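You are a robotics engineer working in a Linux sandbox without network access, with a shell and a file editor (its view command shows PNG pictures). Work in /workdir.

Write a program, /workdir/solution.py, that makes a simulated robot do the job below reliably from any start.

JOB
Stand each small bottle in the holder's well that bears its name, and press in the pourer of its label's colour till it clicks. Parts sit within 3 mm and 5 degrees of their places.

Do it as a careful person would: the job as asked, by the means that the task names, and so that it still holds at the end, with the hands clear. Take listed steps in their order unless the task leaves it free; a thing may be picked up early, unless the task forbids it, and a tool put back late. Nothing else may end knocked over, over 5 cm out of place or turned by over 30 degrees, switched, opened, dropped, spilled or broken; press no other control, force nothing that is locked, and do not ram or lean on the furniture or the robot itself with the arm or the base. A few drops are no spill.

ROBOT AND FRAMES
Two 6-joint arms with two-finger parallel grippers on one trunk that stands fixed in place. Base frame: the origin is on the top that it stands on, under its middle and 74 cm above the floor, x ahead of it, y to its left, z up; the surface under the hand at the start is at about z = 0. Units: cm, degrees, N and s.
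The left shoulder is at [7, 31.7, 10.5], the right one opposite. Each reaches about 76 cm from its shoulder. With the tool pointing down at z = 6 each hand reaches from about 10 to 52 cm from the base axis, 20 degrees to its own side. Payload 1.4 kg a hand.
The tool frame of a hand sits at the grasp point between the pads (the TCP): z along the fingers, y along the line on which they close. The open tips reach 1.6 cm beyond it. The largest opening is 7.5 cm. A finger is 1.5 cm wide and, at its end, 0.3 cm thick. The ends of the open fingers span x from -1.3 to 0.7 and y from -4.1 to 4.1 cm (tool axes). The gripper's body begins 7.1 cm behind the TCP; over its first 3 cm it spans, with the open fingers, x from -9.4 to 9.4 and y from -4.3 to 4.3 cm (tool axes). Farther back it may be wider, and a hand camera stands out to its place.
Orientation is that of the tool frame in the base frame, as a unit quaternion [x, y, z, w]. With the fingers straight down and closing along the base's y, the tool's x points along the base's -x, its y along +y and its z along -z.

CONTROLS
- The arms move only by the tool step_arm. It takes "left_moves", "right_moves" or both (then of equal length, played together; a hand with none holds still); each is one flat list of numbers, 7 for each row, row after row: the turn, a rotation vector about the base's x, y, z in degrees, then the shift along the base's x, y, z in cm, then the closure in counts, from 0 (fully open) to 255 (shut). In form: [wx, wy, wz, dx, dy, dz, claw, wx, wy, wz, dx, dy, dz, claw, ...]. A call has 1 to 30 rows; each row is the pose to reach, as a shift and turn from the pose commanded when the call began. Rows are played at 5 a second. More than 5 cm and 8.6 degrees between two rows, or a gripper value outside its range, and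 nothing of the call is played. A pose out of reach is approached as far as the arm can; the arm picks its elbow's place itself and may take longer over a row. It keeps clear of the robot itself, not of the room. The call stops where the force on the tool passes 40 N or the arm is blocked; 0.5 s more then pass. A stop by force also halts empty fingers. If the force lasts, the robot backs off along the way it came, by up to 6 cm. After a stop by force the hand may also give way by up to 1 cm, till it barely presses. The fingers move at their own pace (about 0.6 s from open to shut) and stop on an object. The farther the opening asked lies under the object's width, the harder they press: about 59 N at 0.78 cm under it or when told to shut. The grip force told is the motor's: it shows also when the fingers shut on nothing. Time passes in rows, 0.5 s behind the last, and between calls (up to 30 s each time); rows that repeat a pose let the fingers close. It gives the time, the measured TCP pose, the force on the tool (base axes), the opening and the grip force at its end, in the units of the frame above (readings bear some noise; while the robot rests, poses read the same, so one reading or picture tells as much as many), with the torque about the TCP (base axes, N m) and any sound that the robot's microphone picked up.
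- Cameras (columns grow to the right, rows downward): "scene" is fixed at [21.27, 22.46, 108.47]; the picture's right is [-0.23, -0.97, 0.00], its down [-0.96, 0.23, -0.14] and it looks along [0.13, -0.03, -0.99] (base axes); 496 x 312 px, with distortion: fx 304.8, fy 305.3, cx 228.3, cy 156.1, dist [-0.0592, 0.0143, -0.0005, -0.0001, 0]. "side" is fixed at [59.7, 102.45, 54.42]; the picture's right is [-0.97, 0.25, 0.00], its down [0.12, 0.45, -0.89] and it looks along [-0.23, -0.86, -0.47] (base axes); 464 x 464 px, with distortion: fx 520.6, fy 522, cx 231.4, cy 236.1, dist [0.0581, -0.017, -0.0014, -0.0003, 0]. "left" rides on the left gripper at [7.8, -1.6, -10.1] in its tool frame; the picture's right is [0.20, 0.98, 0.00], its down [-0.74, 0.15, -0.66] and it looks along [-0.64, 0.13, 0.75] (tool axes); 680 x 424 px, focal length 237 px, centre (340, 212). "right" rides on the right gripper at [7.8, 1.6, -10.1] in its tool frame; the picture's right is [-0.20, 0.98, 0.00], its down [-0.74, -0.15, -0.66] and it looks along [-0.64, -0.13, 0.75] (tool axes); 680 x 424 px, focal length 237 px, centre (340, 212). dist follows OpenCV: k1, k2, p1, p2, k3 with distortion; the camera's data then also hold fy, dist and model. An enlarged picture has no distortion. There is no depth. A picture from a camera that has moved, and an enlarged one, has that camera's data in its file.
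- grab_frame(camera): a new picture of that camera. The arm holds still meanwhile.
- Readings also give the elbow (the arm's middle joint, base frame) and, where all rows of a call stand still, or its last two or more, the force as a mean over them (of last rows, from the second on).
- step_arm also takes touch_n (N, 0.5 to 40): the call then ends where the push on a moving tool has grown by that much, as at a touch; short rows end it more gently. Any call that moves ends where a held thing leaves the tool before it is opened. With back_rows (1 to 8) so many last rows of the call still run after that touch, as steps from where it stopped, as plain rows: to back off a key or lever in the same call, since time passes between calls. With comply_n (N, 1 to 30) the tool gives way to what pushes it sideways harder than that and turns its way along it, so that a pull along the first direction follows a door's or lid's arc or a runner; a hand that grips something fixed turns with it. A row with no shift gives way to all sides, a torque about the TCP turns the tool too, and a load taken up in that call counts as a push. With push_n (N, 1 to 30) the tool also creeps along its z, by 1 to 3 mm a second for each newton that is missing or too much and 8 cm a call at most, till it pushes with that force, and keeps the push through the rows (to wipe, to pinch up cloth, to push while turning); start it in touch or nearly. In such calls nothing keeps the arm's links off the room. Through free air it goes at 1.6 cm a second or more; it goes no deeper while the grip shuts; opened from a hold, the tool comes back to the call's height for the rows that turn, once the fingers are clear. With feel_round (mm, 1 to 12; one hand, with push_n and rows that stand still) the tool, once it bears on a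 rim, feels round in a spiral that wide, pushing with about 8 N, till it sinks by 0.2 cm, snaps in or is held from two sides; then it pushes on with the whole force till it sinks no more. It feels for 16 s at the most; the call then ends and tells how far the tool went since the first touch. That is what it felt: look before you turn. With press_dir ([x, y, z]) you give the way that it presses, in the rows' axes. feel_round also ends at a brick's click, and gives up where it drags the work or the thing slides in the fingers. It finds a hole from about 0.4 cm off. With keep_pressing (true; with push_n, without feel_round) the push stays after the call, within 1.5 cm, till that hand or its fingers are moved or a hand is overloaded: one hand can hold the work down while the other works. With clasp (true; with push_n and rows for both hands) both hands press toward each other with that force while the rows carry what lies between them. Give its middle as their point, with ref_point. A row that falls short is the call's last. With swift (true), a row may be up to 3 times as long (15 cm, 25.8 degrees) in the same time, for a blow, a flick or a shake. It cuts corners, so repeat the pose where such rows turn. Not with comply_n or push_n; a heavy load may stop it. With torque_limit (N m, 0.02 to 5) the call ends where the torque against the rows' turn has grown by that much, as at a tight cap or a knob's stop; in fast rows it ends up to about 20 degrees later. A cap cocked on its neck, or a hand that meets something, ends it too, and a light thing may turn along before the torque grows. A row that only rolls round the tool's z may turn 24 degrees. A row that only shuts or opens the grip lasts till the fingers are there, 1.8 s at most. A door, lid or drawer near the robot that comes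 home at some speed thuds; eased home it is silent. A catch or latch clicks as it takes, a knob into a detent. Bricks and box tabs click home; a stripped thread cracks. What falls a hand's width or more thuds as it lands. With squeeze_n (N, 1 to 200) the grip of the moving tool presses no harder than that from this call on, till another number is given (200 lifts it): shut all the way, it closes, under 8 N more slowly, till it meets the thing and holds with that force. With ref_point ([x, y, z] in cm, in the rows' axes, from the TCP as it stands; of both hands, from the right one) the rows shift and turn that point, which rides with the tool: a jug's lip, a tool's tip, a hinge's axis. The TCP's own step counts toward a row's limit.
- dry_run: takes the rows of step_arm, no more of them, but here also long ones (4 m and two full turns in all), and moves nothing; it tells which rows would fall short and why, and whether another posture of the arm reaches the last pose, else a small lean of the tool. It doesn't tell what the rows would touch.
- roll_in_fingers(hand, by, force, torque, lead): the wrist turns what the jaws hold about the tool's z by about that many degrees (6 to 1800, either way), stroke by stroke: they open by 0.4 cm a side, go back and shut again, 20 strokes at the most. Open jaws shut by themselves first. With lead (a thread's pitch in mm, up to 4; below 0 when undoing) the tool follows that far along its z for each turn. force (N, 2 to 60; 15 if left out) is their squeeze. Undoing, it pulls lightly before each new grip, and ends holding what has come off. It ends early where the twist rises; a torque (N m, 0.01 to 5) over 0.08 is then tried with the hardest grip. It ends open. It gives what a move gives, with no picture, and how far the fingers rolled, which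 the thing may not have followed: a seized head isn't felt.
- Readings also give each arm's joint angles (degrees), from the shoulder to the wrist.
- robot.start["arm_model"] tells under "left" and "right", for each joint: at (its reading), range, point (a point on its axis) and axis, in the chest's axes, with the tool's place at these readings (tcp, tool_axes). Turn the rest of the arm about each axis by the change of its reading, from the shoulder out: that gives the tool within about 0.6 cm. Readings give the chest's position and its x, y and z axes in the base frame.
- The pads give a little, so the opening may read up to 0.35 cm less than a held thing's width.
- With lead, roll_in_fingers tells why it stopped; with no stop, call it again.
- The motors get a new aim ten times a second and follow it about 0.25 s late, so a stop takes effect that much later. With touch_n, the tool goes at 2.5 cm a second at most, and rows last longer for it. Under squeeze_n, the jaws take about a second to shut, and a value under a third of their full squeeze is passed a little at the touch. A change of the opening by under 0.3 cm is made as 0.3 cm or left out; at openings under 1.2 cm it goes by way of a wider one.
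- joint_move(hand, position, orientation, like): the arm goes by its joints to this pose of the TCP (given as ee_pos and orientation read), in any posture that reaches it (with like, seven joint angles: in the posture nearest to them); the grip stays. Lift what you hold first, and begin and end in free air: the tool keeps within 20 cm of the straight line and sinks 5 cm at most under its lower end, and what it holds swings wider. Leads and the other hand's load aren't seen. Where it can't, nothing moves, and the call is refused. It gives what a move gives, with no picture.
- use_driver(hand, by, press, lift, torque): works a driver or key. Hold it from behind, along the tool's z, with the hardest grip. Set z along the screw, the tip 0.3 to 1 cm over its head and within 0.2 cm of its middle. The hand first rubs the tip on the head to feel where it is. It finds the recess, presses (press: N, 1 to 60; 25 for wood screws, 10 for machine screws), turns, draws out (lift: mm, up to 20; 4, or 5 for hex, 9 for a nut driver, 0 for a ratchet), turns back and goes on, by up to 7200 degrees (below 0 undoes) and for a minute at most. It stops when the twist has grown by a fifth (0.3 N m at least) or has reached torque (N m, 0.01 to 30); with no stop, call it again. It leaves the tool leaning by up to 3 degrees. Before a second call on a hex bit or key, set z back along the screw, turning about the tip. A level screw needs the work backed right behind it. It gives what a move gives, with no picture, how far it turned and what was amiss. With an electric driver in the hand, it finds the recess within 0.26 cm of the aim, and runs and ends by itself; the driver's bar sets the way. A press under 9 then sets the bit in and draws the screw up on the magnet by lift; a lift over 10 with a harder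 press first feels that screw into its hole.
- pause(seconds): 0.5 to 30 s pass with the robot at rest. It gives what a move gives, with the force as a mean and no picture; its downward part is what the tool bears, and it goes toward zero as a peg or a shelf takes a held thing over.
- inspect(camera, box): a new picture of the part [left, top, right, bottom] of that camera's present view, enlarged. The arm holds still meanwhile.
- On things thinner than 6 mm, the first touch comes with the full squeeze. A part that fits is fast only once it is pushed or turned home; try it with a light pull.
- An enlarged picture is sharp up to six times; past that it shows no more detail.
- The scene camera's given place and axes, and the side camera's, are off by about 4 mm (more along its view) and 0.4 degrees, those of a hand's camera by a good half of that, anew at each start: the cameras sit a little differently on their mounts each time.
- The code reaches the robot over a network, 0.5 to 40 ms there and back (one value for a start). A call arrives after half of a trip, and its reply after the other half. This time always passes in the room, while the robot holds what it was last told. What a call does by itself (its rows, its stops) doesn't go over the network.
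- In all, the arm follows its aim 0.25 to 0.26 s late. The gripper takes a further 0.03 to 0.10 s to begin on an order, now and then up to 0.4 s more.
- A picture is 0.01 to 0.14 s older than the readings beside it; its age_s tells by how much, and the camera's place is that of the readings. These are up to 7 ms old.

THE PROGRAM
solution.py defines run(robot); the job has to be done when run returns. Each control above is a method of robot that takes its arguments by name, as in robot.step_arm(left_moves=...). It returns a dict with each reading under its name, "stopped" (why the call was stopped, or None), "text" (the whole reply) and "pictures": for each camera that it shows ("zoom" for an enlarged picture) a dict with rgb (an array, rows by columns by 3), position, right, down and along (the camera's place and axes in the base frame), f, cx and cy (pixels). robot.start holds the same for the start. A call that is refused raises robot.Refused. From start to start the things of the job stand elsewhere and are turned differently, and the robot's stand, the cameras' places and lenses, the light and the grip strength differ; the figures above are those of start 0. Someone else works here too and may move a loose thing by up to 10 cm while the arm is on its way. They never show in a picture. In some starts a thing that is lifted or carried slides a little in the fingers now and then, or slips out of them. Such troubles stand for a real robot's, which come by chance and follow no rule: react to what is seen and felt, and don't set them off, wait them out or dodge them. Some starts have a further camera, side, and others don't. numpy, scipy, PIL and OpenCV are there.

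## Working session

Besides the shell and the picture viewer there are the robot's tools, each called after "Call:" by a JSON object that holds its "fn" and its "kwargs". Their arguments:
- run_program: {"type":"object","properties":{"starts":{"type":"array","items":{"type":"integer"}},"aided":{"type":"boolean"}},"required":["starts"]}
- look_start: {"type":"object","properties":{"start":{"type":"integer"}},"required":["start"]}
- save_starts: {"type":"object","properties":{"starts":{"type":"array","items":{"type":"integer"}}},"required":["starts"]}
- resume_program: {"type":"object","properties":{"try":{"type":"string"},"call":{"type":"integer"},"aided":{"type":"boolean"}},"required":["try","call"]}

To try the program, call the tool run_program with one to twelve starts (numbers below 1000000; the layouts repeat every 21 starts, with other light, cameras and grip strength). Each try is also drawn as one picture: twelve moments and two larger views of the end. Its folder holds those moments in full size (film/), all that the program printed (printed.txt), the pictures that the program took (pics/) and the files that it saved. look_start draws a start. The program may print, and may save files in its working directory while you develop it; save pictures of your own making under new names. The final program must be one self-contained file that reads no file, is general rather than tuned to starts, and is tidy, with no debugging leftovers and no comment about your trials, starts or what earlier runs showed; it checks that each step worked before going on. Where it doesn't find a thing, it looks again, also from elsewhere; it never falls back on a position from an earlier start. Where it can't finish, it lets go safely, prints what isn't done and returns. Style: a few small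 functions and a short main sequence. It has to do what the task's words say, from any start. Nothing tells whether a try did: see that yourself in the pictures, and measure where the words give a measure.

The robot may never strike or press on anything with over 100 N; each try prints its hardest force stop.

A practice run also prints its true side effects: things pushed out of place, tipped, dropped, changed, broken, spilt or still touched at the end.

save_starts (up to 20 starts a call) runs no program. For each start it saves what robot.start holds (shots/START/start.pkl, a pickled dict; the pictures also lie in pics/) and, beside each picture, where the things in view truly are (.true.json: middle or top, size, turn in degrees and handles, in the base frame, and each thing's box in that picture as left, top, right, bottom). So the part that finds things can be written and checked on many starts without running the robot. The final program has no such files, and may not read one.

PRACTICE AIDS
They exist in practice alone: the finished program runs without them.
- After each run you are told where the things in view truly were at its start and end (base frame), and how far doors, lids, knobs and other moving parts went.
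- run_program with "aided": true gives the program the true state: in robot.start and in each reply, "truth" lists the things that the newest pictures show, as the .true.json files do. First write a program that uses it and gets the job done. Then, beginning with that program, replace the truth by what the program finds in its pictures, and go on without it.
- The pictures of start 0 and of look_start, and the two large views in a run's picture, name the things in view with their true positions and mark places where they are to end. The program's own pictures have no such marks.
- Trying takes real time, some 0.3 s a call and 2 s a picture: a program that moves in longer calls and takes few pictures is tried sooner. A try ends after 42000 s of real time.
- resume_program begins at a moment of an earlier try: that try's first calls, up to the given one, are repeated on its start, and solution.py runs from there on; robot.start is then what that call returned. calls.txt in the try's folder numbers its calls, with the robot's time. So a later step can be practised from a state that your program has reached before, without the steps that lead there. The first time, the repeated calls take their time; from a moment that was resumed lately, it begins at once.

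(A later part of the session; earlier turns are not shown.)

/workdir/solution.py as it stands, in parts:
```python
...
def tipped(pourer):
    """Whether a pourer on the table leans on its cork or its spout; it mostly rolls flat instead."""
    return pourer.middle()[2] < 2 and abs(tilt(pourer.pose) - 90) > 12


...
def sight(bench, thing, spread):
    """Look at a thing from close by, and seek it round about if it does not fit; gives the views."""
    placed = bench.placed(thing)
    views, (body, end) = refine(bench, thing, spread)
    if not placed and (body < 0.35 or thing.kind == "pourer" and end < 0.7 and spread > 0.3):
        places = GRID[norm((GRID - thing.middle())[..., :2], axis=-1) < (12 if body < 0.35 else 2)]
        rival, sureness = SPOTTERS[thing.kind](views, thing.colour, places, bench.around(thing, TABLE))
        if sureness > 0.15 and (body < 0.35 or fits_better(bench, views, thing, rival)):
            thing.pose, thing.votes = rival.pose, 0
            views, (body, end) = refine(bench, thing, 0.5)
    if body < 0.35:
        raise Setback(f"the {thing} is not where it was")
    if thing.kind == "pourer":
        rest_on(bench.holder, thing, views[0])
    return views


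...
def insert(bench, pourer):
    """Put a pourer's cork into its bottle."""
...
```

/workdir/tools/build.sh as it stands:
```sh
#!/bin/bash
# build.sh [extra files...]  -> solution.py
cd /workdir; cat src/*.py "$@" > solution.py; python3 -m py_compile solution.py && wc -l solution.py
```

```bash
cd /workdir; python3 - <<'E'
import sys
sys.path.insert(0,'tools'); from sub import *
sub('g','''    if not placed and (body < 0.35 or thing.kind == "pourer" and end < 0.7 and spread > 0.3):
''','''    doubtful = thing.kind == "pourer" and spread > 0.3 and (end < 0.7 or tipped(thing))
    if not placed and (body < 0.35 or doubtful):
''')
E
tools/build.sh; cp solution.py v/final_081.py; rm -rf src_081; cp -r src src_081; awk 'length>120' solution.py | wc -l
```

```text
1595 solution.py
0
```

Call:
{"fn": "run_program", "kwargs": {"starts": [274,246,276,278,279,281,282,283]}}

```text
start 274: the program ran to its end; ended at 920 s after 672 calls; force stops 0; side effects: none; picture: runs/081_start274/film.png
truly, at the start (base frame, cm): spiced rum bottle middle [26.5, 12.8, 5.9], turned 95.0 degrees; peach syrup bottle middle [12.1, 6.2, 5.9], turned -68.0 degrees; basil syrup bottle middle [51.5, -9.6, 5.9], turned 152.0 degrees; cacao syrup bottle middle [43.7, -48.4, 5.9], turned 134.0 degrees; blue pourer middle [42.3, -20.3, 5.0], turned 15.0 degrees; orange pourer middle [33.9, 0.8, 1.5], turned 157.0 degrees; green pourer middle [54.5, -47.6, 1.5], turned -156.0 degrees; red pourer middle [34.0, -45.0, 1.5], turned 95.0 degrees; pourer block middle [31.1, -25.5, 1.4], turned -45.0 degrees; leaflet middle [64.2, 0.0, 13.3], turned -43.0 degrees
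truly, at the end (base frame, cm): spiced rum bottle middle [31.0, -7.6, 6.9], turned 75.0 degrees; peach syrup bottle middle [37.0, -13.7, 6.9], turned -149.0 degrees; basil syrup bottle middle [43.0, -19.6, 6.9], turned 139.0 degrees; cacao syrup bottle middle [48.9, -25.7, 6.9], turned 143.0 degrees; blue pourer middle [31.0, -7.5, 14.8], turned 40.0 degrees; orange pourer middle [37.0, -13.6, 14.8], turned 96.0 degrees; green pourer middle [43.0, -19.6, 14.8], turned 9.0 degrees; red pourer middle [49.0, -25.7, 14.8], turned 50.0 degrees; pourer block middle [31.1, -25.5, 1.4], turned -45.0 degrees

start 246: the program ran to its end; ended at 831 s after 675 calls; force stops 0; side effects: none; picture: runs/081_start246/film.png
truly, at the start (base frame, cm): spiced rum bottle middle [31.5, 5.8, 5.9], turned 54.0 degrees; peach syrup bottle middle [17.0, -13.3, 5.9], turned 1.0 degrees; basil syrup bottle middle [42.4, -36.7, 5.9], turned 92.0 degrees; cacao syrup bottle middle [52.5, -46.7, 5.9], turned -160.0 degrees; blue pourer middle [51.0, -14.9, 1.5], turned -99.0 degrees; orange pourer middle [14.5, 1.7, 1.5], turned -179.0 degrees; green pourer middle [15.5, -21.9, 1.5], turned 44.0 degrees; red pourer middle [38.1, -1.1, 1.5], turned -162.0 degrees; pourer block middle [31.1, -25.5, 1.4], turned -45.0 degrees; leaflet middle [57.2, 3.2, 13.3], turned -43.0 degrees
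truly, at the end (base frame, cm): spiced rum bottle middle [31.0, -7.6, 6.9], turned 53.0 degrees; peach syrup bottle middle [36.9, -13.6, 6.9], turned -53.0 degrees; basil syrup bottle middle [42.9, -19.6, 6.9], turned 103.0 degrees; cacao syrup bottle middle [49.0, -25.7, 6.9], turned -154.0 degrees; blue pourer middle [31.0, -7.5, 14.8], turned 56.0 degrees; orange pourer middle [36.8, -13.6, 14.8], turned 143.0 degrees; green pourer middle [42.9, -19.6, 14.8], turned 120.0 degrees; red pourer middle [49.1, -25.7, 14.8], turned 0.0 degrees; pourer block middle [31.1, -25.5, 1.4], turned -45.0 degrees

start 276: the program ran to its end; ended at 951 s after 657 calls; force stops 0; side effects: none; picture: runs/081_start276/film.png
truly, at the start (base frame, cm): spiced rum bottle middle [8.9, 11.7, 5.9], turned -47.0 degrees; peach syrup bottle middle [28.6, 13.6, 5.9], turned 59.0 degrees; basil syrup bottle middle [33.1, -31.5, 5.9], turned 52.0 degrees; cacao syrup bottle middle [41.0, -0.1, 5.9], turned -60.0 degrees; blue pourer middle [44.8, -12.8, 1.5], turned 3.0 degrees; orange pourer middle [14.6, -6.2, 1.5], turned 110.0 degrees; green pourer middle [47.3, -27.5, 1.5], turned -37.0 degrees; red pourer middle [16.0, -25.0, 1.5], turned 122.0 degrees; pourer block middle [21.7, -15.4, 1.4], turned -46.0 degrees; leaflet middle [56.7, 9.9, 13.3], turned -53.0 degrees
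truly, at the end (base frame, cm): spiced rum bottle middle [23.9, -0.6, 6.9], turned -107.0 degrees; peach syrup bottle middle [29.8, -6.6, 6.9], turned 0.0 degrees; basil syrup bottle middle [35.9, -12.6, 6.9], turned 36.0 degrees; cacao syrup bottle middle [41.9, -18.6, 6.9], turned -61.0 degrees; blue pourer middle [23.9, -0.5, 14.8], turned 70.0 degrees; orange pourer middle [29.8, -6.6, 14.8], turned 70.0 degrees; green pourer middle [35.9, -12.6, 14.8], turned 14.0 degrees; red pourer middle [41.9, -18.6, 14.8], turned 119.0 degrees; pourer block middle [21.7, -15.4, 1.4], turned -46.0 degrees

start 278: the program ran to its end; ended at 823 s after 589 calls; force stops 0; side effects: none; picture: runs/081_start278/film.png
truly, at the start (base frame, cm): spiced rum bottle middle [18.5, 5.9, 5.9], turned 84.0 degrees; peach syrup bottle middle [28.9, 9.9, 5.9], turned -102.0 degrees; basil syrup bottle middle [60.7, -45.5, 5.9], turned 44.0 degrees; cacao syrup bottle middle [52.5, -38.8, 5.9], turned -154.0 degrees; blue pourer middle [44.7, -9.8, 1.5], turned 174.0 degrees; orange pourer middle [54.1, -14.6, 1.5], turned -162.0 degrees; green pourer middle [32.7, -33.8, 1.5], turned -149.0 degrees; red pourer middle [37.7, 0.4, 1.5], turned -140.0 degrees; pourer block middle [31.1, -25.5, 1.4], turned -45.0 degrees; leaflet middle [64.4, -2.0, 13.3], turned -45.0 degrees
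truly, at the end (base frame, cm): spiced rum bottle middle [30.9, -7.5, 6.9], turned 62.0 degrees; peach syrup bottle middle [36.9, -13.7, 6.9], turned -173.0 degrees; basil syrup bottle middle [43.0, -19.7, 6.9], turned 99.0 degrees; cacao syrup bottle middle [49.0, -25.6, 6.9], turned -151.0 degrees; blue pourer middle [30.9, -7.5, 14.8], turned 175.0 degrees; orange pourer middle [36.9, -13.6, 14.8], turned 104.0 degrees; green pourer middle [43.0, -19.6, 14.8], turned 82.0 degrees; red pourer middle [49.1, -25.6, 14.8], turned 14.0 degrees; pourer block middle [31.1, -25.5, 1.4], turned -45.0 degrees

start 279: the program ran to its end; ended at 832 s after 642 calls; force stops 0; side effects: none; picture: runs/081_start279/film.png
truly, at the start (base frame, cm): spiced rum bottle middle [38.4, -3.9, 5.9], turned -27.0 degrees; peach syrup bottle middle [21.1, -31.4, 5.9], turned 154.0 degrees; basil syrup bottle middle [61.9, -34.4, 5.9], turned -52.0 degrees; cacao syrup bottle middle [56.6, -46.0, 5.9], turned -107.0 degrees; blue pourer middle [28.7, -44.0, 1.5], turned 28.0 degrees; orange pourer middle [43.3, -11.8, 1.5], turned 25.0 degrees; green pourer middle [14.7, -16.5, 1.5], turned 14.0 degrees; red pourer middle [29.5, -7.6, 3.1], turned -38.0 degrees; pourer block middle [31.1, -25.5, 1.4], turned -45.0 degrees; leaflet middle [55.4, 9.1, 13.3], turned -51.0 degrees
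truly, at the end (base frame, cm): spiced rum bottle middle [30.9, -7.6, 6.9], turned -26.0 degrees; peach syrup bottle middle [36.9, -13.6, 6.9], turned -180.0 degrees; basil syrup bottle middle [43.0, -19.7, 6.9], turned -10.0 degrees; cacao syrup bottle middle [48.9, -25.6, 6.9], turned -107.0 degrees; blue pourer middle [30.9, -7.6, 14.8], turned 136.0 degrees; orange pourer middle [36.9, -13.6, 14.8], turned 34.0 degrees; green pourer middle [42.9, -19.7, 14.8], turned 152.0 degrees; red pourer middle [48.9, -25.6, 14.8], turned -163.0 degrees; pourer block middle [31.1, -25.5, 1.4], turned -45.0 degrees

start 281: the program ran to its end; ended at 1126 s after 885 calls; force stops 0; side effects: none; picture: runs/081_start281/film.png
truly, at the start (base frame, cm): spiced rum bottle middle [28.6, 9.2, 5.9], turned -154.0 degrees; peach syrup bottle middle [14.0, -7.0, 5.9], turned 62.0 degrees; basil syrup bottle middle [50.7, -20.7, 5.9], turned -147.0 degrees; cacao syrup bottle middle [59.1, -33.0, 5.9], turned -139.0 degrees; blue pourer middle [13.2, -21.7, 1.5], turned -129.0 degrees; orange pourer middle [42.6, -17.0, 1.5], turned -161.0 degrees; green pourer middle [16.2, -40.1, 1.5], turned -139.0 degrees; red pourer middle [31.6, -6.7, 1.5], turned 10.0 degrees; pourer block middle [27.6, -29.0, 1.4], turned -45.0 degrees; leaflet middle [61.8, -4.0, 13.3], turned -56.0 degrees
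truly, at the end (base frame, cm): spiced rum bottle middle [27.4, -11.2, 6.9], turned -164.0 degrees; peach syrup bottle middle [33.4, -17.2, 6.9], turned -20.0 degrees; basil syrup bottle middle [39.5, -23.2, 6.9], turned -164.0 degrees; cacao syrup bottle middle [45.4, -29.1, 6.9], turned -164.0 degrees; blue pourer middle [27.4, -11.2, 14.8], turned 74.0 degrees; orange pourer middle [33.4, -17.1, 14.8], turned 76.0 degrees; green pourer middle [39.5, -23.2, 14.8], turned 94.0 degrees; red pourer middle [45.4, -29.1, 14.8], turned 38.0 degrees; pourer block middle [27.6, -29.0, 1.4], turned -45.0 degrees
Setback: the arm was stopped: stopped in row 11 (right hand): the held thing left the tool; the commanded pose is now the measured one.
Setback: the orange bottle has slid in the fingers.

start 282: the program ran to its end; ended at 781 s after 575 calls; force stops 0; side effects: none; picture: runs/081_start282/film.png
truly, at the start (base frame, cm): spiced rum bottle middle [10.3, -11.0, 5.9], turned -21.0 degrees; peach syrup bottle middle [10.7, 4.5, 5.9], turned 133.0 degrees; basil syrup bottle middle [29.3, -51.9, 5.9], turned -134.0 degrees; cacao syrup bottle middle [49.4, -20.6, 5.9], turned 121.0 degrees; blue pourer middle [48.8, -39.3, 1.5], turned -24.0 degrees; orange pourer middle [25.1, 2.7, 1.5], turned -127.0 degrees; green pourer middle [36.8, -7.4, 1.5], turned 35.0 degrees; red pourer middle [17.9, -36.9, 1.5], turned 163.0 degrees; pourer block middle [24.0, -25.5, 1.4], turned -45.0 degrees; leaflet middle [58.2, -8.3, 13.3], turned -45.0 degrees
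truly, at the end (base frame, cm): spiced rum bottle middle [23.9, -7.7, 6.9], turned -21.0 degrees; peach syrup bottle middle [29.9, -13.5, 6.9], turned 62.0 degrees; basil syrup bottle middle [35.8, -19.6, 6.9], turned -108.0 degrees; cacao syrup bottle middle [41.9, -25.7, 6.9], turned 69.0 degrees; blue pourer middle [23.9, -7.6, 14.8], turned 110.0 degrees; orange pourer middle [29.9, -13.5, 14.8], turned 19.0 degrees; green pourer middle [35.8, -19.6, 14.8], turned 30.0 degrees; red pourer middle [41.9, -25.6, 14.8], turned 88.0 degrees; pourer block middle [24.0, -25.5, 1.4], turned -45.0 degrees; leaflet middle [58.2, -8.3, 13.3], turned -45.0 degrees

start 283: the program ran to its end; ended at 916 s after 651 calls; force stops 0; side effects: none; picture: runs/081_start283/film.png
truly, at the start (base frame, cm): spiced rum bottle middle [20.4, 13.8, 5.9], turned -57.0 degrees; peach syrup bottle middle [15.6, -20.8, 5.9], turned -127.0 degrees; basil syrup bottle middle [63.1, -20.7, 5.9], turned -149.0 degrees; cacao syrup bottle middle [54.0, -17.4, 5.9], turned -35.0 degrees; blue pourer middle [39.2, -16.1, 5.0], turned 89.0 degrees; orange pourer middle [32.7, 0.5, 1.5], turned -163.0 degrees; green pourer middle [25.8, -13.3, 1.5], turned 38.0 degrees; red pourer middle [43.7, -37.9, 1.5], turned 125.0 degrees; pourer block middle [27.6, -21.9, 1.4], turned -45.0 degrees; leaflet middle [58.5, 7.6, 13.3], turned -47.0 degrees
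truly, at the end (base frame, cm): spiced rum bottle middle [27.4, -4.0, 6.9], turned -74.0 degrees; peach syrup bottle middle [33.5, -10.1, 6.9], turned -140.0 degrees; basil syrup bottle middle [39.4, -16.1, 6.9], turned -108.0 degrees; cacao syrup bottle middle [45.4, -22.1, 6.9], turned -70.0 degrees; blue pourer middle [27.5, -4.0, 14.8], turned 52.0 degrees; orange pourer middle [33.5, -10.1, 14.8], turned 13.0 degrees; green pourer middle [39.4, -16.1, 14.8], turned 38.0 degrees; red pourer middle [45.4, -22.0, 14.8], turned 116.0 degrees; pourer block middle [27.6, -21.9, 1.4], turned -45.0 degrees
```

Call:
{"fn": "run_program", "kwargs": {"starts": [284,285,286,287,288,289,290,291]}}

```text
start 284: the program ran to its end; ended at 864 s after 700 calls; force stops 0; side effects: none; picture: runs/082_start284/film.png
truly, at the start (base frame, cm): spiced rum bottle middle [18.4, 13.6, 5.9], turned -168.0 degrees; peach syrup bottle middle [35.6, 1.8, 5.9], turned 30.0 degrees; basil syrup bottle middle [57.2, -17.8, 5.9], turned -129.0 degrees; cacao syrup bottle middle [59.5, -48.4, 5.9], turned -54.0 degrees; blue pourer middle [46.5, -8.1, 1.5], turned 92.0 degrees; orange pourer middle [36.5, -41.1, 1.5], turned -155.0 degrees; green pourer middle [25.2, -32.0, 1.5], turned 160.0 degrees; red pourer middle [19.2, -8.6, 1.5], turned 5.0 degrees; pourer block middle [31.1, -25.5, 1.4], turned -45.0 degrees; leaflet middle [63.2, 1.3, 13.3], turned -39.0 degrees
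truly, at the end (base frame, cm): spiced rum bottle middle [31.0, -7.5, 6.9], turned 161.0 degrees; peach syrup bottle middle [36.9, -13.6, 6.9], turned -22.0 degrees; basil syrup bottle middle [43.0, -19.6, 6.9], turned -149.0 degrees; cacao syrup bottle middle [48.9, -25.7, 6.9], turned -57.0 degrees; blue pourer middle [31.0, -7.5, 14.8], turned 17.0 degrees; orange pourer middle [37.0, -13.6, 14.8], turned 63.0 degrees; green pourer middle [43.0, -19.6, 14.8], turned 60.0 degrees; red pourer middle [49.0, -25.7, 14.8], turned 10.0 degrees; pourer block middle [31.1, -25.5, 1.4], turned -45.0 degrees
Setback: the green pourer is not where it was.

start 285: the program ran to its end; ended at 933 s after 626 calls; force stops 0; side effects: none; picture: runs/082_start285/film.png
truly, at the start (base frame, cm): spiced rum bottle middle [11.8, 3.4, 5.9], turned 132.0 degrees; peach syrup bottle middle [27.0, 14.9, 5.9], turned 109.0 degrees; basil syrup bottle middle [33.6, 5.8, 5.9], turned 129.0 degrees; cacao syrup bottle middle [33.0, -31.6, 5.9], turned -174.0 degrees; blue pourer middle [35.6, -12.0, 5.0], turned 163.0 degrees; orange pourer middle [48.2, -16.2, 1.5], turned 31.0 degrees; green pourer middle [49.7, -30.3, 1.5], turned 130.0 degrees; red pourer middle [11.1, -7.5, 1.5], turned 128.0 degrees; pourer block middle [24.0, -18.4, 1.4], turned -45.0 degrees; leaflet middle [57.5, 6.5, 13.3], turned -54.0 degrees
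truly, at the end (base frame, cm): spiced rum bottle middle [23.9, -0.6, 6.9], turned 76.0 degrees; peach syrup bottle middle [29.9, -6.6, 6.9], turned 48.0 degrees; basil syrup bottle middle [36.0, -12.6, 6.9], turned 105.0 degrees; cacao syrup bottle middle [41.9, -18.6, 6.9], turned -177.0 degrees; blue pourer middle [24.0, -0.5, 14.8], turned 64.0 degrees; orange pourer middle [30.0, -6.6, 14.8], turned 24.0 degrees; green pourer middle [35.9, -12.5, 14.8], turned 158.0 degrees; red pourer middle [42.0, -18.5, 14.8], turned 18.0 degrees; pourer block middle [24.0, -18.4, 1.4], turned -45.0 degrees
Setback: the arm was stopped: stopped in row 10 (right hand): the held thing left the tool; the commanded pose is now the measured one.

start 286: the program ran to its end; ended at 972 s after 705 calls; force stops 0; side effects: none; picture: runs/082_start286/film.png
truly, at the start (base frame, cm): spiced rum bottle middle [15.4, 10.7, 5.9], turned -142.0 degrees; peach syrup bottle middle [33.9, -1.6, 5.9], turned -90.0 degrees; basil syrup bottle middle [57.7, -32.3, 5.9], turned 91.0 degrees; cacao syrup bottle middle [16.7, -36.7, 5.9], turned 74.0 degrees; blue pourer middle [42.5, -13.0, 1.5], turned -101.0 degrees; orange pourer middle [14.5, -9.6, 1.5], turned 44.0 degrees; green pourer middle [34.6, -38.8, 1.5], turned -170.0 degrees; red pourer middle [25.0, 8.9, 1.5], turned -47.0 degrees; pourer block middle [20.5, -21.9, 1.4], turned -45.0 degrees; leaflet middle [54.3, 3.9, 13.3], turned -47.0 degrees
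truly, at the end (base frame, cm): spiced rum bottle middle [20.3, -4.0, 6.9], turned -153.0 degrees; peach syrup bottle middle [26.3, -10.1, 6.9], turned -155.0 degrees; basil syrup bottle middle [32.4, -16.0, 6.9], turned 79.0 degrees; cacao syrup bottle middle [38.4, -22.1, 6.9], turned 145.0 degrees; blue pourer middle [20.4, -4.0, 14.8], turned -14.0 degrees; orange pourer middle [26.3, -10.1, 14.8], turned 45.0 degrees; green pourer middle [32.4, -16.0, 14.8], turned 98.0 degrees; red pourer middle [38.5, -22.0, 14.8], turned 41.0 degrees; pourer block middle [20.5, -21.9, 1.4], turned -45.0 degrees; leaflet middle [54.3, 3.9, 13.3], turned -47.0 degrees

start 287: the program ran to its end; ended at 910 s after 604 calls; force stops 0; side effects: none; picture: runs/082_start287/film.png
truly, at the start (base frame, cm): spiced rum bottle middle [17.6, 4.6, 5.9], turned 28.0 degrees; peach syrup bottle middle [20.6, -8.7, 5.9], turned 40.0 degrees; basil syrup bottle middle [24.4, -38.6, 5.9], turned 151.0 degrees; cacao syrup bottle middle [60.3, -46.9, 5.9], turned -70.0 degrees; blue pourer middle [39.0, -1.7, 1.5], turned 41.0 degrees; orange pourer middle [36.6, -24.9, 1.5], turned -146.0 degrees; green pourer middle [60.7, -30.1, 1.5], turned 141.0 degrees; red pourer middle [48.2, -12.6, 1.5], turned 62.0 degrees; pourer block middle [31.1, -25.5, 1.4], turned -45.0 degrees; leaflet middle [53.3, 6.9, 13.3], turned -51.0 degrees
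truly, at the end (base frame, cm): spiced rum bottle middle [30.9, -7.7, 6.9], turned -6.0 degrees; peach syrup bottle middle [36.8, -13.6, 6.9], turned -1.0 degrees; basil syrup bottle middle [43.0, -19.6, 6.9], turned 177.0 degrees; cacao syrup bottle middle [49.0, -25.7, 6.9], turned -8.0 degrees; blue pourer middle [30.9, -7.6, 14.8], turned 122.0 degrees; orange pourer middle [36.9, -13.5, 14.8], turned 63.0 degrees; green pourer middle [43.0, -19.6, 14.8], turned 0.0 degrees; red pourer middle [49.0, -25.7, 14.8], turned 6.0 degrees; pourer block middle [31.1, -25.5, 1.4], turned -45.0 degrees

start 288: the program ran to its end; ended at 828 s after 668 calls; force stops 0; side effects: none; picture: runs/082_start288/film.png
truly, at the start (base frame, cm): spiced rum bottle middle [31.5, 5.8, 5.9], turned 54.0 degrees; peach syrup bottle middle [17.0, -13.3, 5.9], turned 1.0 degrees; basil syrup bottle middle [42.4, -36.7, 5.9], turned 92.0 degrees; cacao syrup bottle middle [52.5, -46.7, 5.9], turned -160.0 degrees; blue pourer middle [51.0, -14.9, 1.5], turned -99.0 degrees; orange pourer middle [14.5, 1.7, 1.5], turned -179.0 degrees; green pourer middle [15.5, -21.9, 1.5], turned 44.0 degrees; red pourer middle [38.1, -1.1, 1.5], turned -162.0 degrees; pourer block middle [31.1, -25.5, 1.4], turned -45.0 degrees; leaflet middle [57.2, 3.2, 13.3], turned -43.0 degrees
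truly, at the end (base frame, cm): spiced rum bottle middle [31.0, -7.6, 6.9], turned 54.0 degrees; peach syrup bottle middle [36.9, -13.7, 6.9], turned -42.0 degrees; basil syrup bottle middle [42.9, -19.6, 6.9], turned 90.0 degrees; cacao syrup bottle middle [49.0, -25.6, 6.9], turned -162.0 degrees; blue pourer middle [31.0, -7.6, 14.8], turned 18.0 degrees; orange pourer middle [36.9, -13.7, 14.8], turned -14.0 degrees; green pourer middle [42.9, -19.6, 14.8], turned 104.0 degrees; red pourer middle [49.1, -25.7, 14.8], turned -18.0 degrees; pourer block middle [31.1, -25.5, 1.4], turned -45.0 degrees

start 289: the program ran to its end; ended at 829 s after 686 calls; force stops 0; side effects: none; picture: runs/082_start289/film.png
truly, at the start (base frame, cm): spiced rum bottle middle [32.5, 4.7, 5.9], turned 33.0 degrees; peach syrup bottle middle [9.7, -10.0, 5.9], turned -39.0 degrees; basil syrup bottle middle [51.6, -12.0, 5.9], turned 25.0 degrees; cacao syrup bottle middle [48.2, -35.7, 5.9], turned -74.0 degrees; blue pourer middle [45.5, -5.6, 1.5], turned -20.0 degrees; orange pourer middle [18.9, 10.0, 1.5], turned 113.0 degrees; green pourer middle [32.4, -27.0, 4.8], turned -147.0 degrees; red pourer middle [38.6, -15.1, 3.0], turned 47.0 degrees; pourer block middle [30.1, -25.8, 1.4], turned -27.0 degrees; leaflet middle [53.7, 11.1, 13.3], turned -42.0 degrees
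truly, at the end (base frame, cm): spiced rum bottle middle [27.4, -4.1, 6.9], turned 33.0 degrees; peach syrup bottle middle [33.5, -10.1, 6.9], turned -108.0 degrees; basil syrup bottle middle [39.4, -16.1, 6.9], turned -7.0 degrees; cacao syrup bottle middle [45.5, -22.1, 6.9], turned -87.0 degrees; blue pourer middle [27.4, -4.1, 14.8], turned 36.0 degrees; orange pourer middle [33.5, -10.1, 14.8], turned 99.0 degrees; green pourer middle [39.3, -16.1, 14.8], turned -120.0 degrees; red pourer middle [45.5, -22.1, 14.8], turned 12.0 degrees; pourer block middle [30.1, -25.8, 1.4], turned -27.0 degrees

start 290: the program ran to its end; ended at 869 s after 614 calls; force stops 0; side effects: none; picture: runs/082_start290/film.png
truly, at the start (base frame, cm): spiced rum bottle middle [20.0, -1.3, 5.9], turned 82.0 degrees; peach syrup bottle middle [18.3, -35.2, 5.9], turned 109.0 degrees; basil syrup bottle middle [49.2, -16.6, 5.9], turned 60.0 degrees; cacao syrup bottle middle [57.2, -40.7, 5.9], turned 60.0 degrees; blue pourer middle [38.6, -47.7, 1.5], turned -151.0 degrees; orange pourer middle [39.6, -22.5, 5.0], turned -79.0 degrees; green pourer middle [34.7, -6.8, 1.5], turned 153.0 degrees; red pourer middle [33.1, -17.2, 5.0], turned 163.0 degrees; leaflet middle [63.2, -2.8, 13.3], turned -49.0 degrees; pourer block middle [27.6, -29.0, 1.4], turned -45.0 degrees
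truly, at the end (base frame, cm): spiced rum bottle middle [27.4, -11.1, 6.9], turned 63.0 degrees; peach syrup bottle middle [33.4, -17.1, 6.9], turned 169.0 degrees; basil syrup bottle middle [39.4, -23.1, 6.9], turned 33.0 degrees; cacao syrup bottle middle [45.4, -29.2, 6.9], turned 48.0 degrees; blue pourer middle [27.4, -11.1, 14.8], turned 4.0 degrees; orange pourer middle [33.4, -17.1, 14.8], turned -13.0 degrees; green pourer middle [39.4, -23.1, 14.8], turned 6.0 degrees; red pourer middle [45.5, -29.2, 14.8], turned 45.0 degrees; pourer block middle [27.6, -29.0, 1.4], turned -45.0 degrees

start 291: the program ran to its end; ended at 1010 s after 681 calls; force stops 0; side effects: none; picture: runs/082_start291/film.png
truly, at the start (base frame, cm): spiced rum bottle middle [72.9, 29.0, 5.9], turned -26.0 degrees; peach syrup bottle middle [45.9, 37.1, 5.9], turned -69.0 degrees; basil syrup bottle middle [24.4, -4.6, 5.9], turned -151.0 degrees; cacao syrup bottle middle [16.0, 2.0, 5.9], turned -17.0 degrees; blue pourer middle [48.1, 8.3, 1.5], turned -170.0 degrees; orange pourer middle [28.5, 37.0, 1.5], turned 160.0 degrees; green pourer middle [28.1, 15.6, 1.5], turned 109.0 degrees; red pourer middle [38.4, 0.7, 1.5], turned -177.0 degrees; pourer block middle [31.1, 25.5, 1.4], turned -135.0 degrees; leaflet middle [60.2, -2.4, 13.3], turned -134.0 degrees
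truly, at the end (base frame, cm): spiced rum bottle middle [48.9, 25.6, 6.9], turned -17.0 degrees; peach syrup bottle middle [43.0, 19.6, 6.9], turned -37.0 degrees; basil syrup bottle middle [36.9, 13.7, 6.9], turned -55.0 degrees; cacao syrup bottle middle [30.9, 7.6, 6.9], turned -55.0 degrees; blue pourer middle [49.0, 25.6, 14.8], turned -25.0 degrees; orange pourer middle [43.0, 19.7, 14.8], turned 69.0 degrees; green pourer middle [37.0, 13.7, 14.8], turned -12.0 degrees; red pourer middle [31.0, 7.6, 14.8], turned -15.0 degrees; pourer block middle [31.1, 25.5, 1.4], turned -135.0 degrees
Setback: the arm was stopped: stopped in row 10 (left hand): the held thing left the tool; the commanded pose is now the measured one.
```

View /workdir/runs/081_start281/film.png

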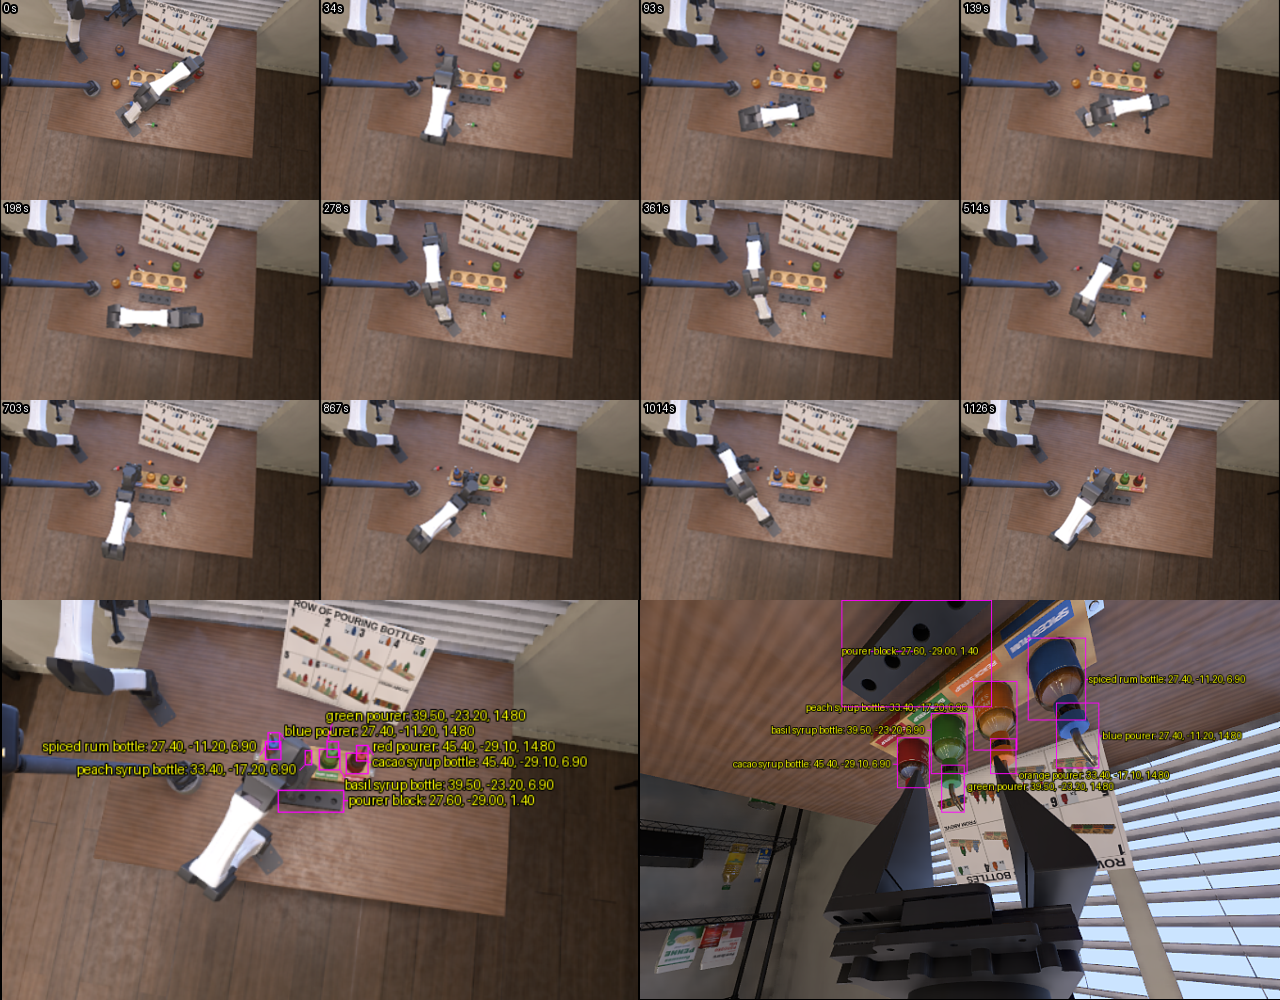

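```bash
cd /workdir; python3 - <<'E'
import glob,cv2,numpy as np
ims=[]
for d in sorted(glob.glob('runs/08[12]_start*')):
    im=cv2.imread(d+'/film.png')[600:,640:];im=cv2.resize(im,(480,300));cv2.putText(im,d[-3:],(5,290),0,0.9,(0,255,255),2);ims.append(im)
cv2.imwrite('v/m.jpg',np.vstack([np.hstack(ims[k:k+4]) for k in range(0,16,4)]))
E
for d in runs/08[12]_start*; do cmp -s solution.py $d/solution.py || echo "DIFF $d"; done; grep -c "Not done\|Stopped:" runs/08[12]_start*/printed.txt | grep -v ':0'; grep -nE "open\(|pickle|truth|imwrite|imread|STATE|import (os|sys|time)" solution.py; grep -n "print(" solution.py; python3 -m pyflakes solution.py 2>&1 | head -3
```

```text
1557:                print(f"Setback: {setback}.")
1593:        print(f"Stopped: {setback}.")
1595:        print(f"Not done: {lack}.")
python3.13: No module named pyflakes
```

View /workdir/v/m.jpg

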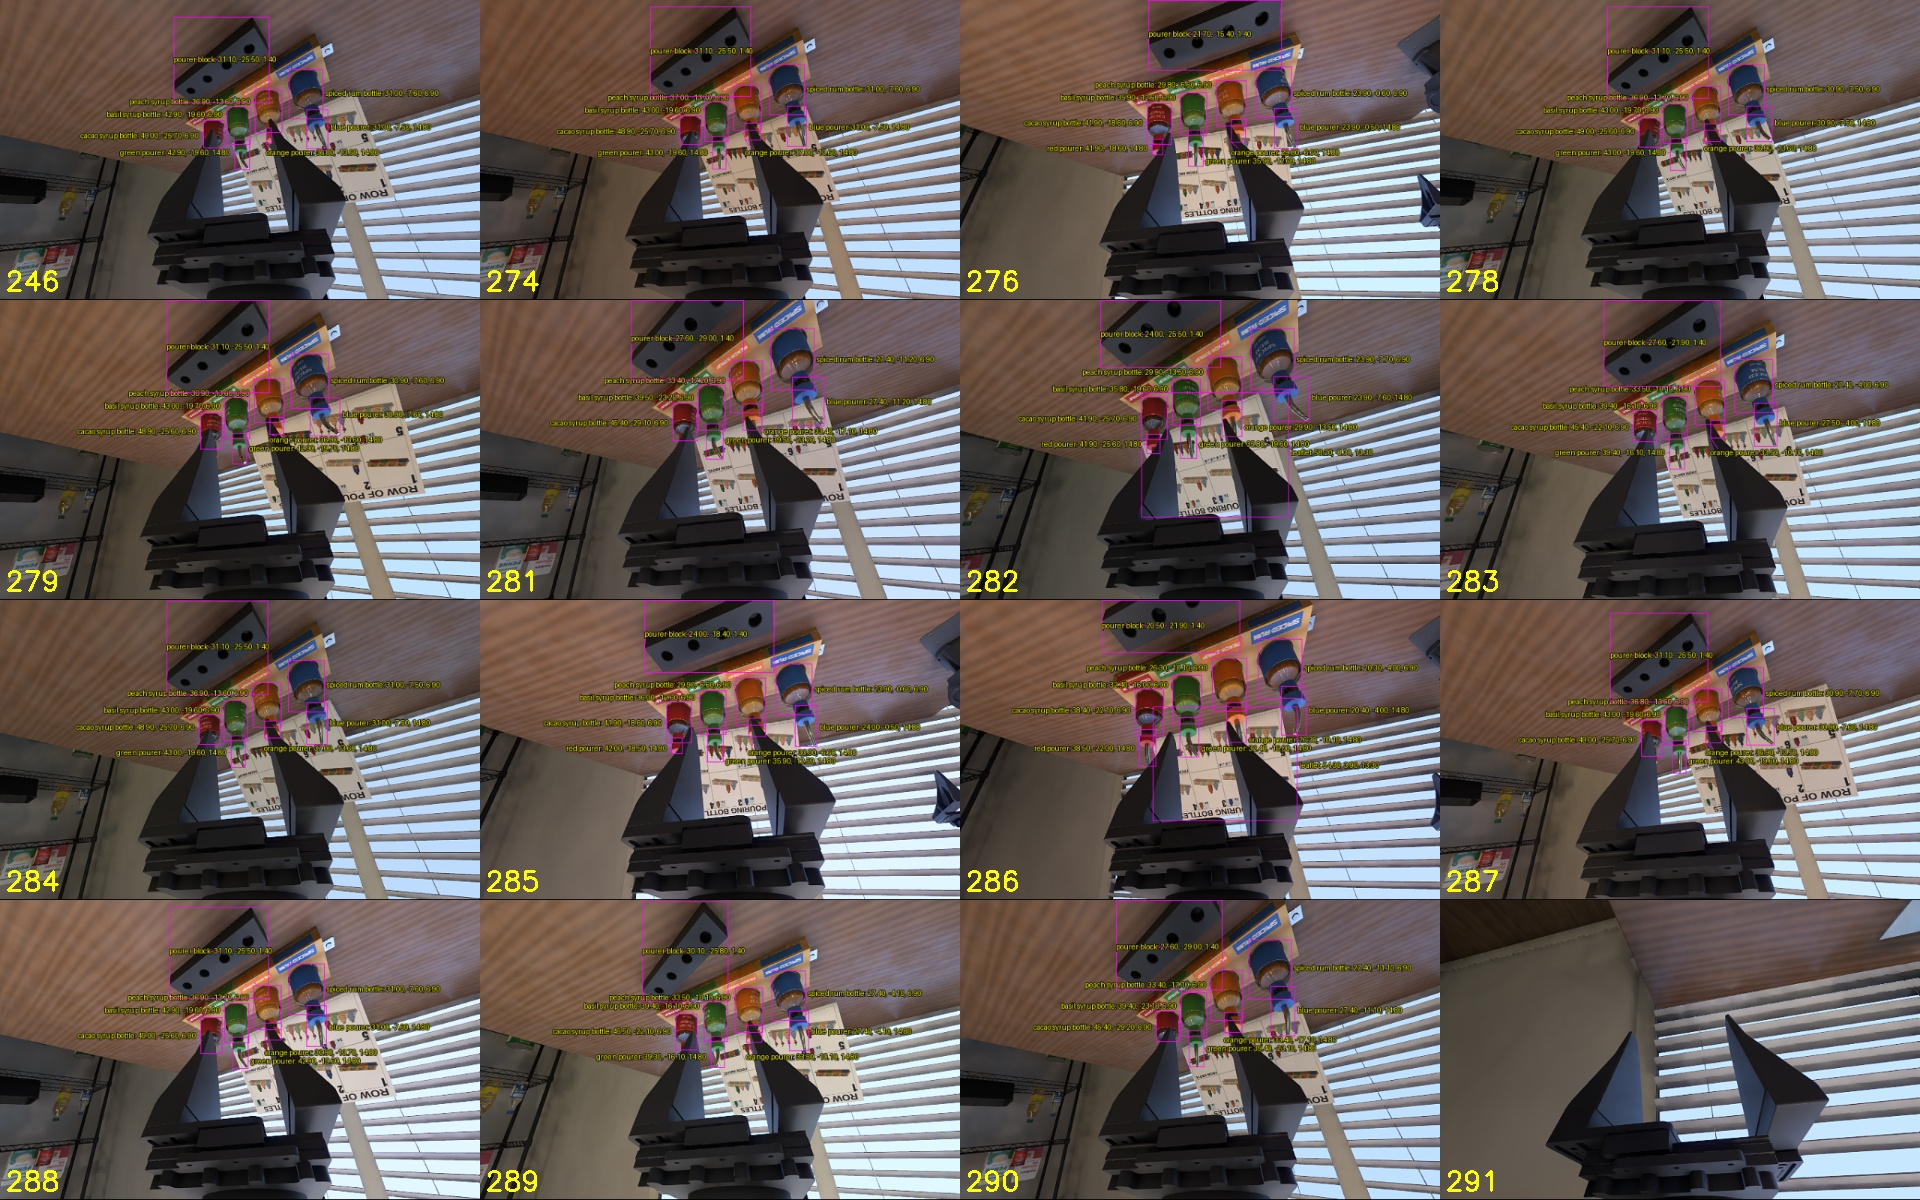

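```bash
cd /workdir; P=runs/082_start291/pics; ls $P | grep -E "left.png" | sort -n | tail -2; python3 - <<'E'
import cv2,glob,os,numpy as np
f=cv2.imread('runs/082_start291/film.png')[600:,:640]
L=sorted(glob.glob('runs/082_start291/pics/*_left.png'),key=lambda s:int(os.path.basename(s).split('_')[0]))
g=cv2.resize(cv2.imread(L[-1]),(640,400))
cv2.imwrite('v/m.jpg',cv2.resize(np.hstack([f,g]),None,fx=1.4,fy=1.4))
E
```

```text
715_left.png
730_left.png
```

View /workdir/v/m.jpg

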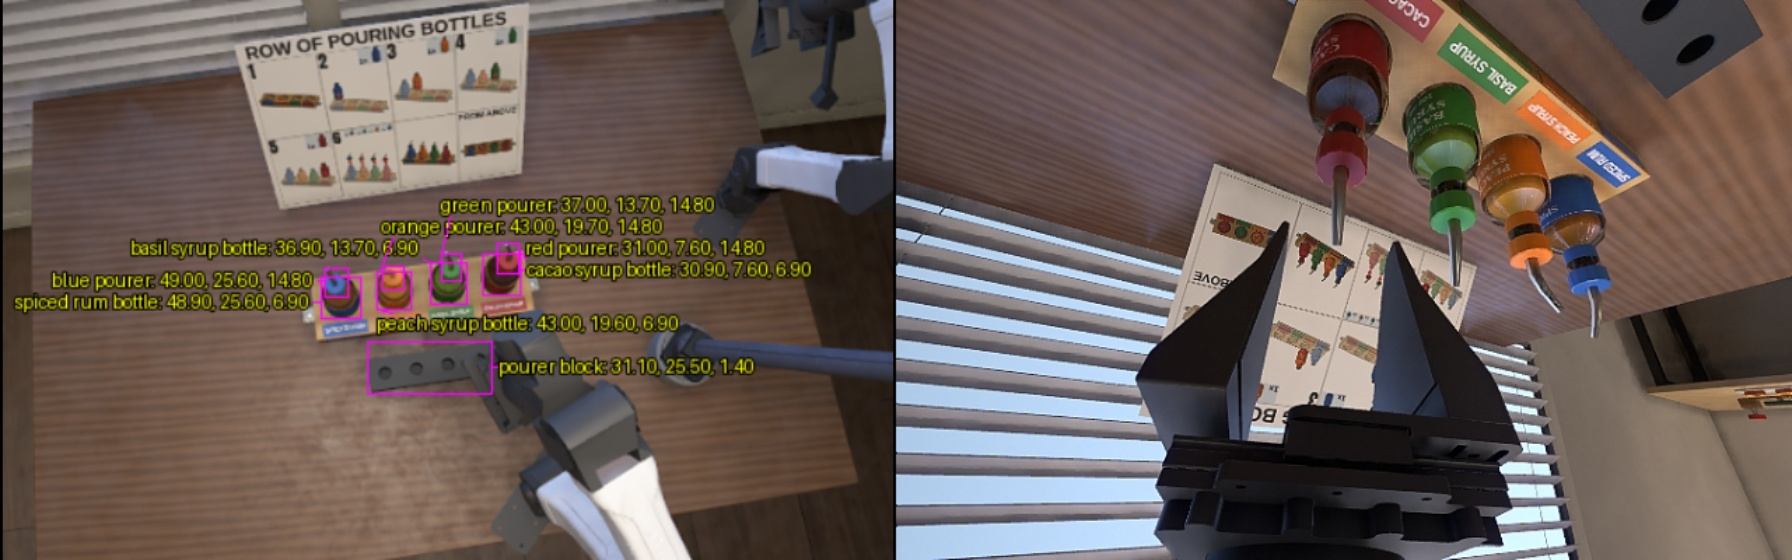

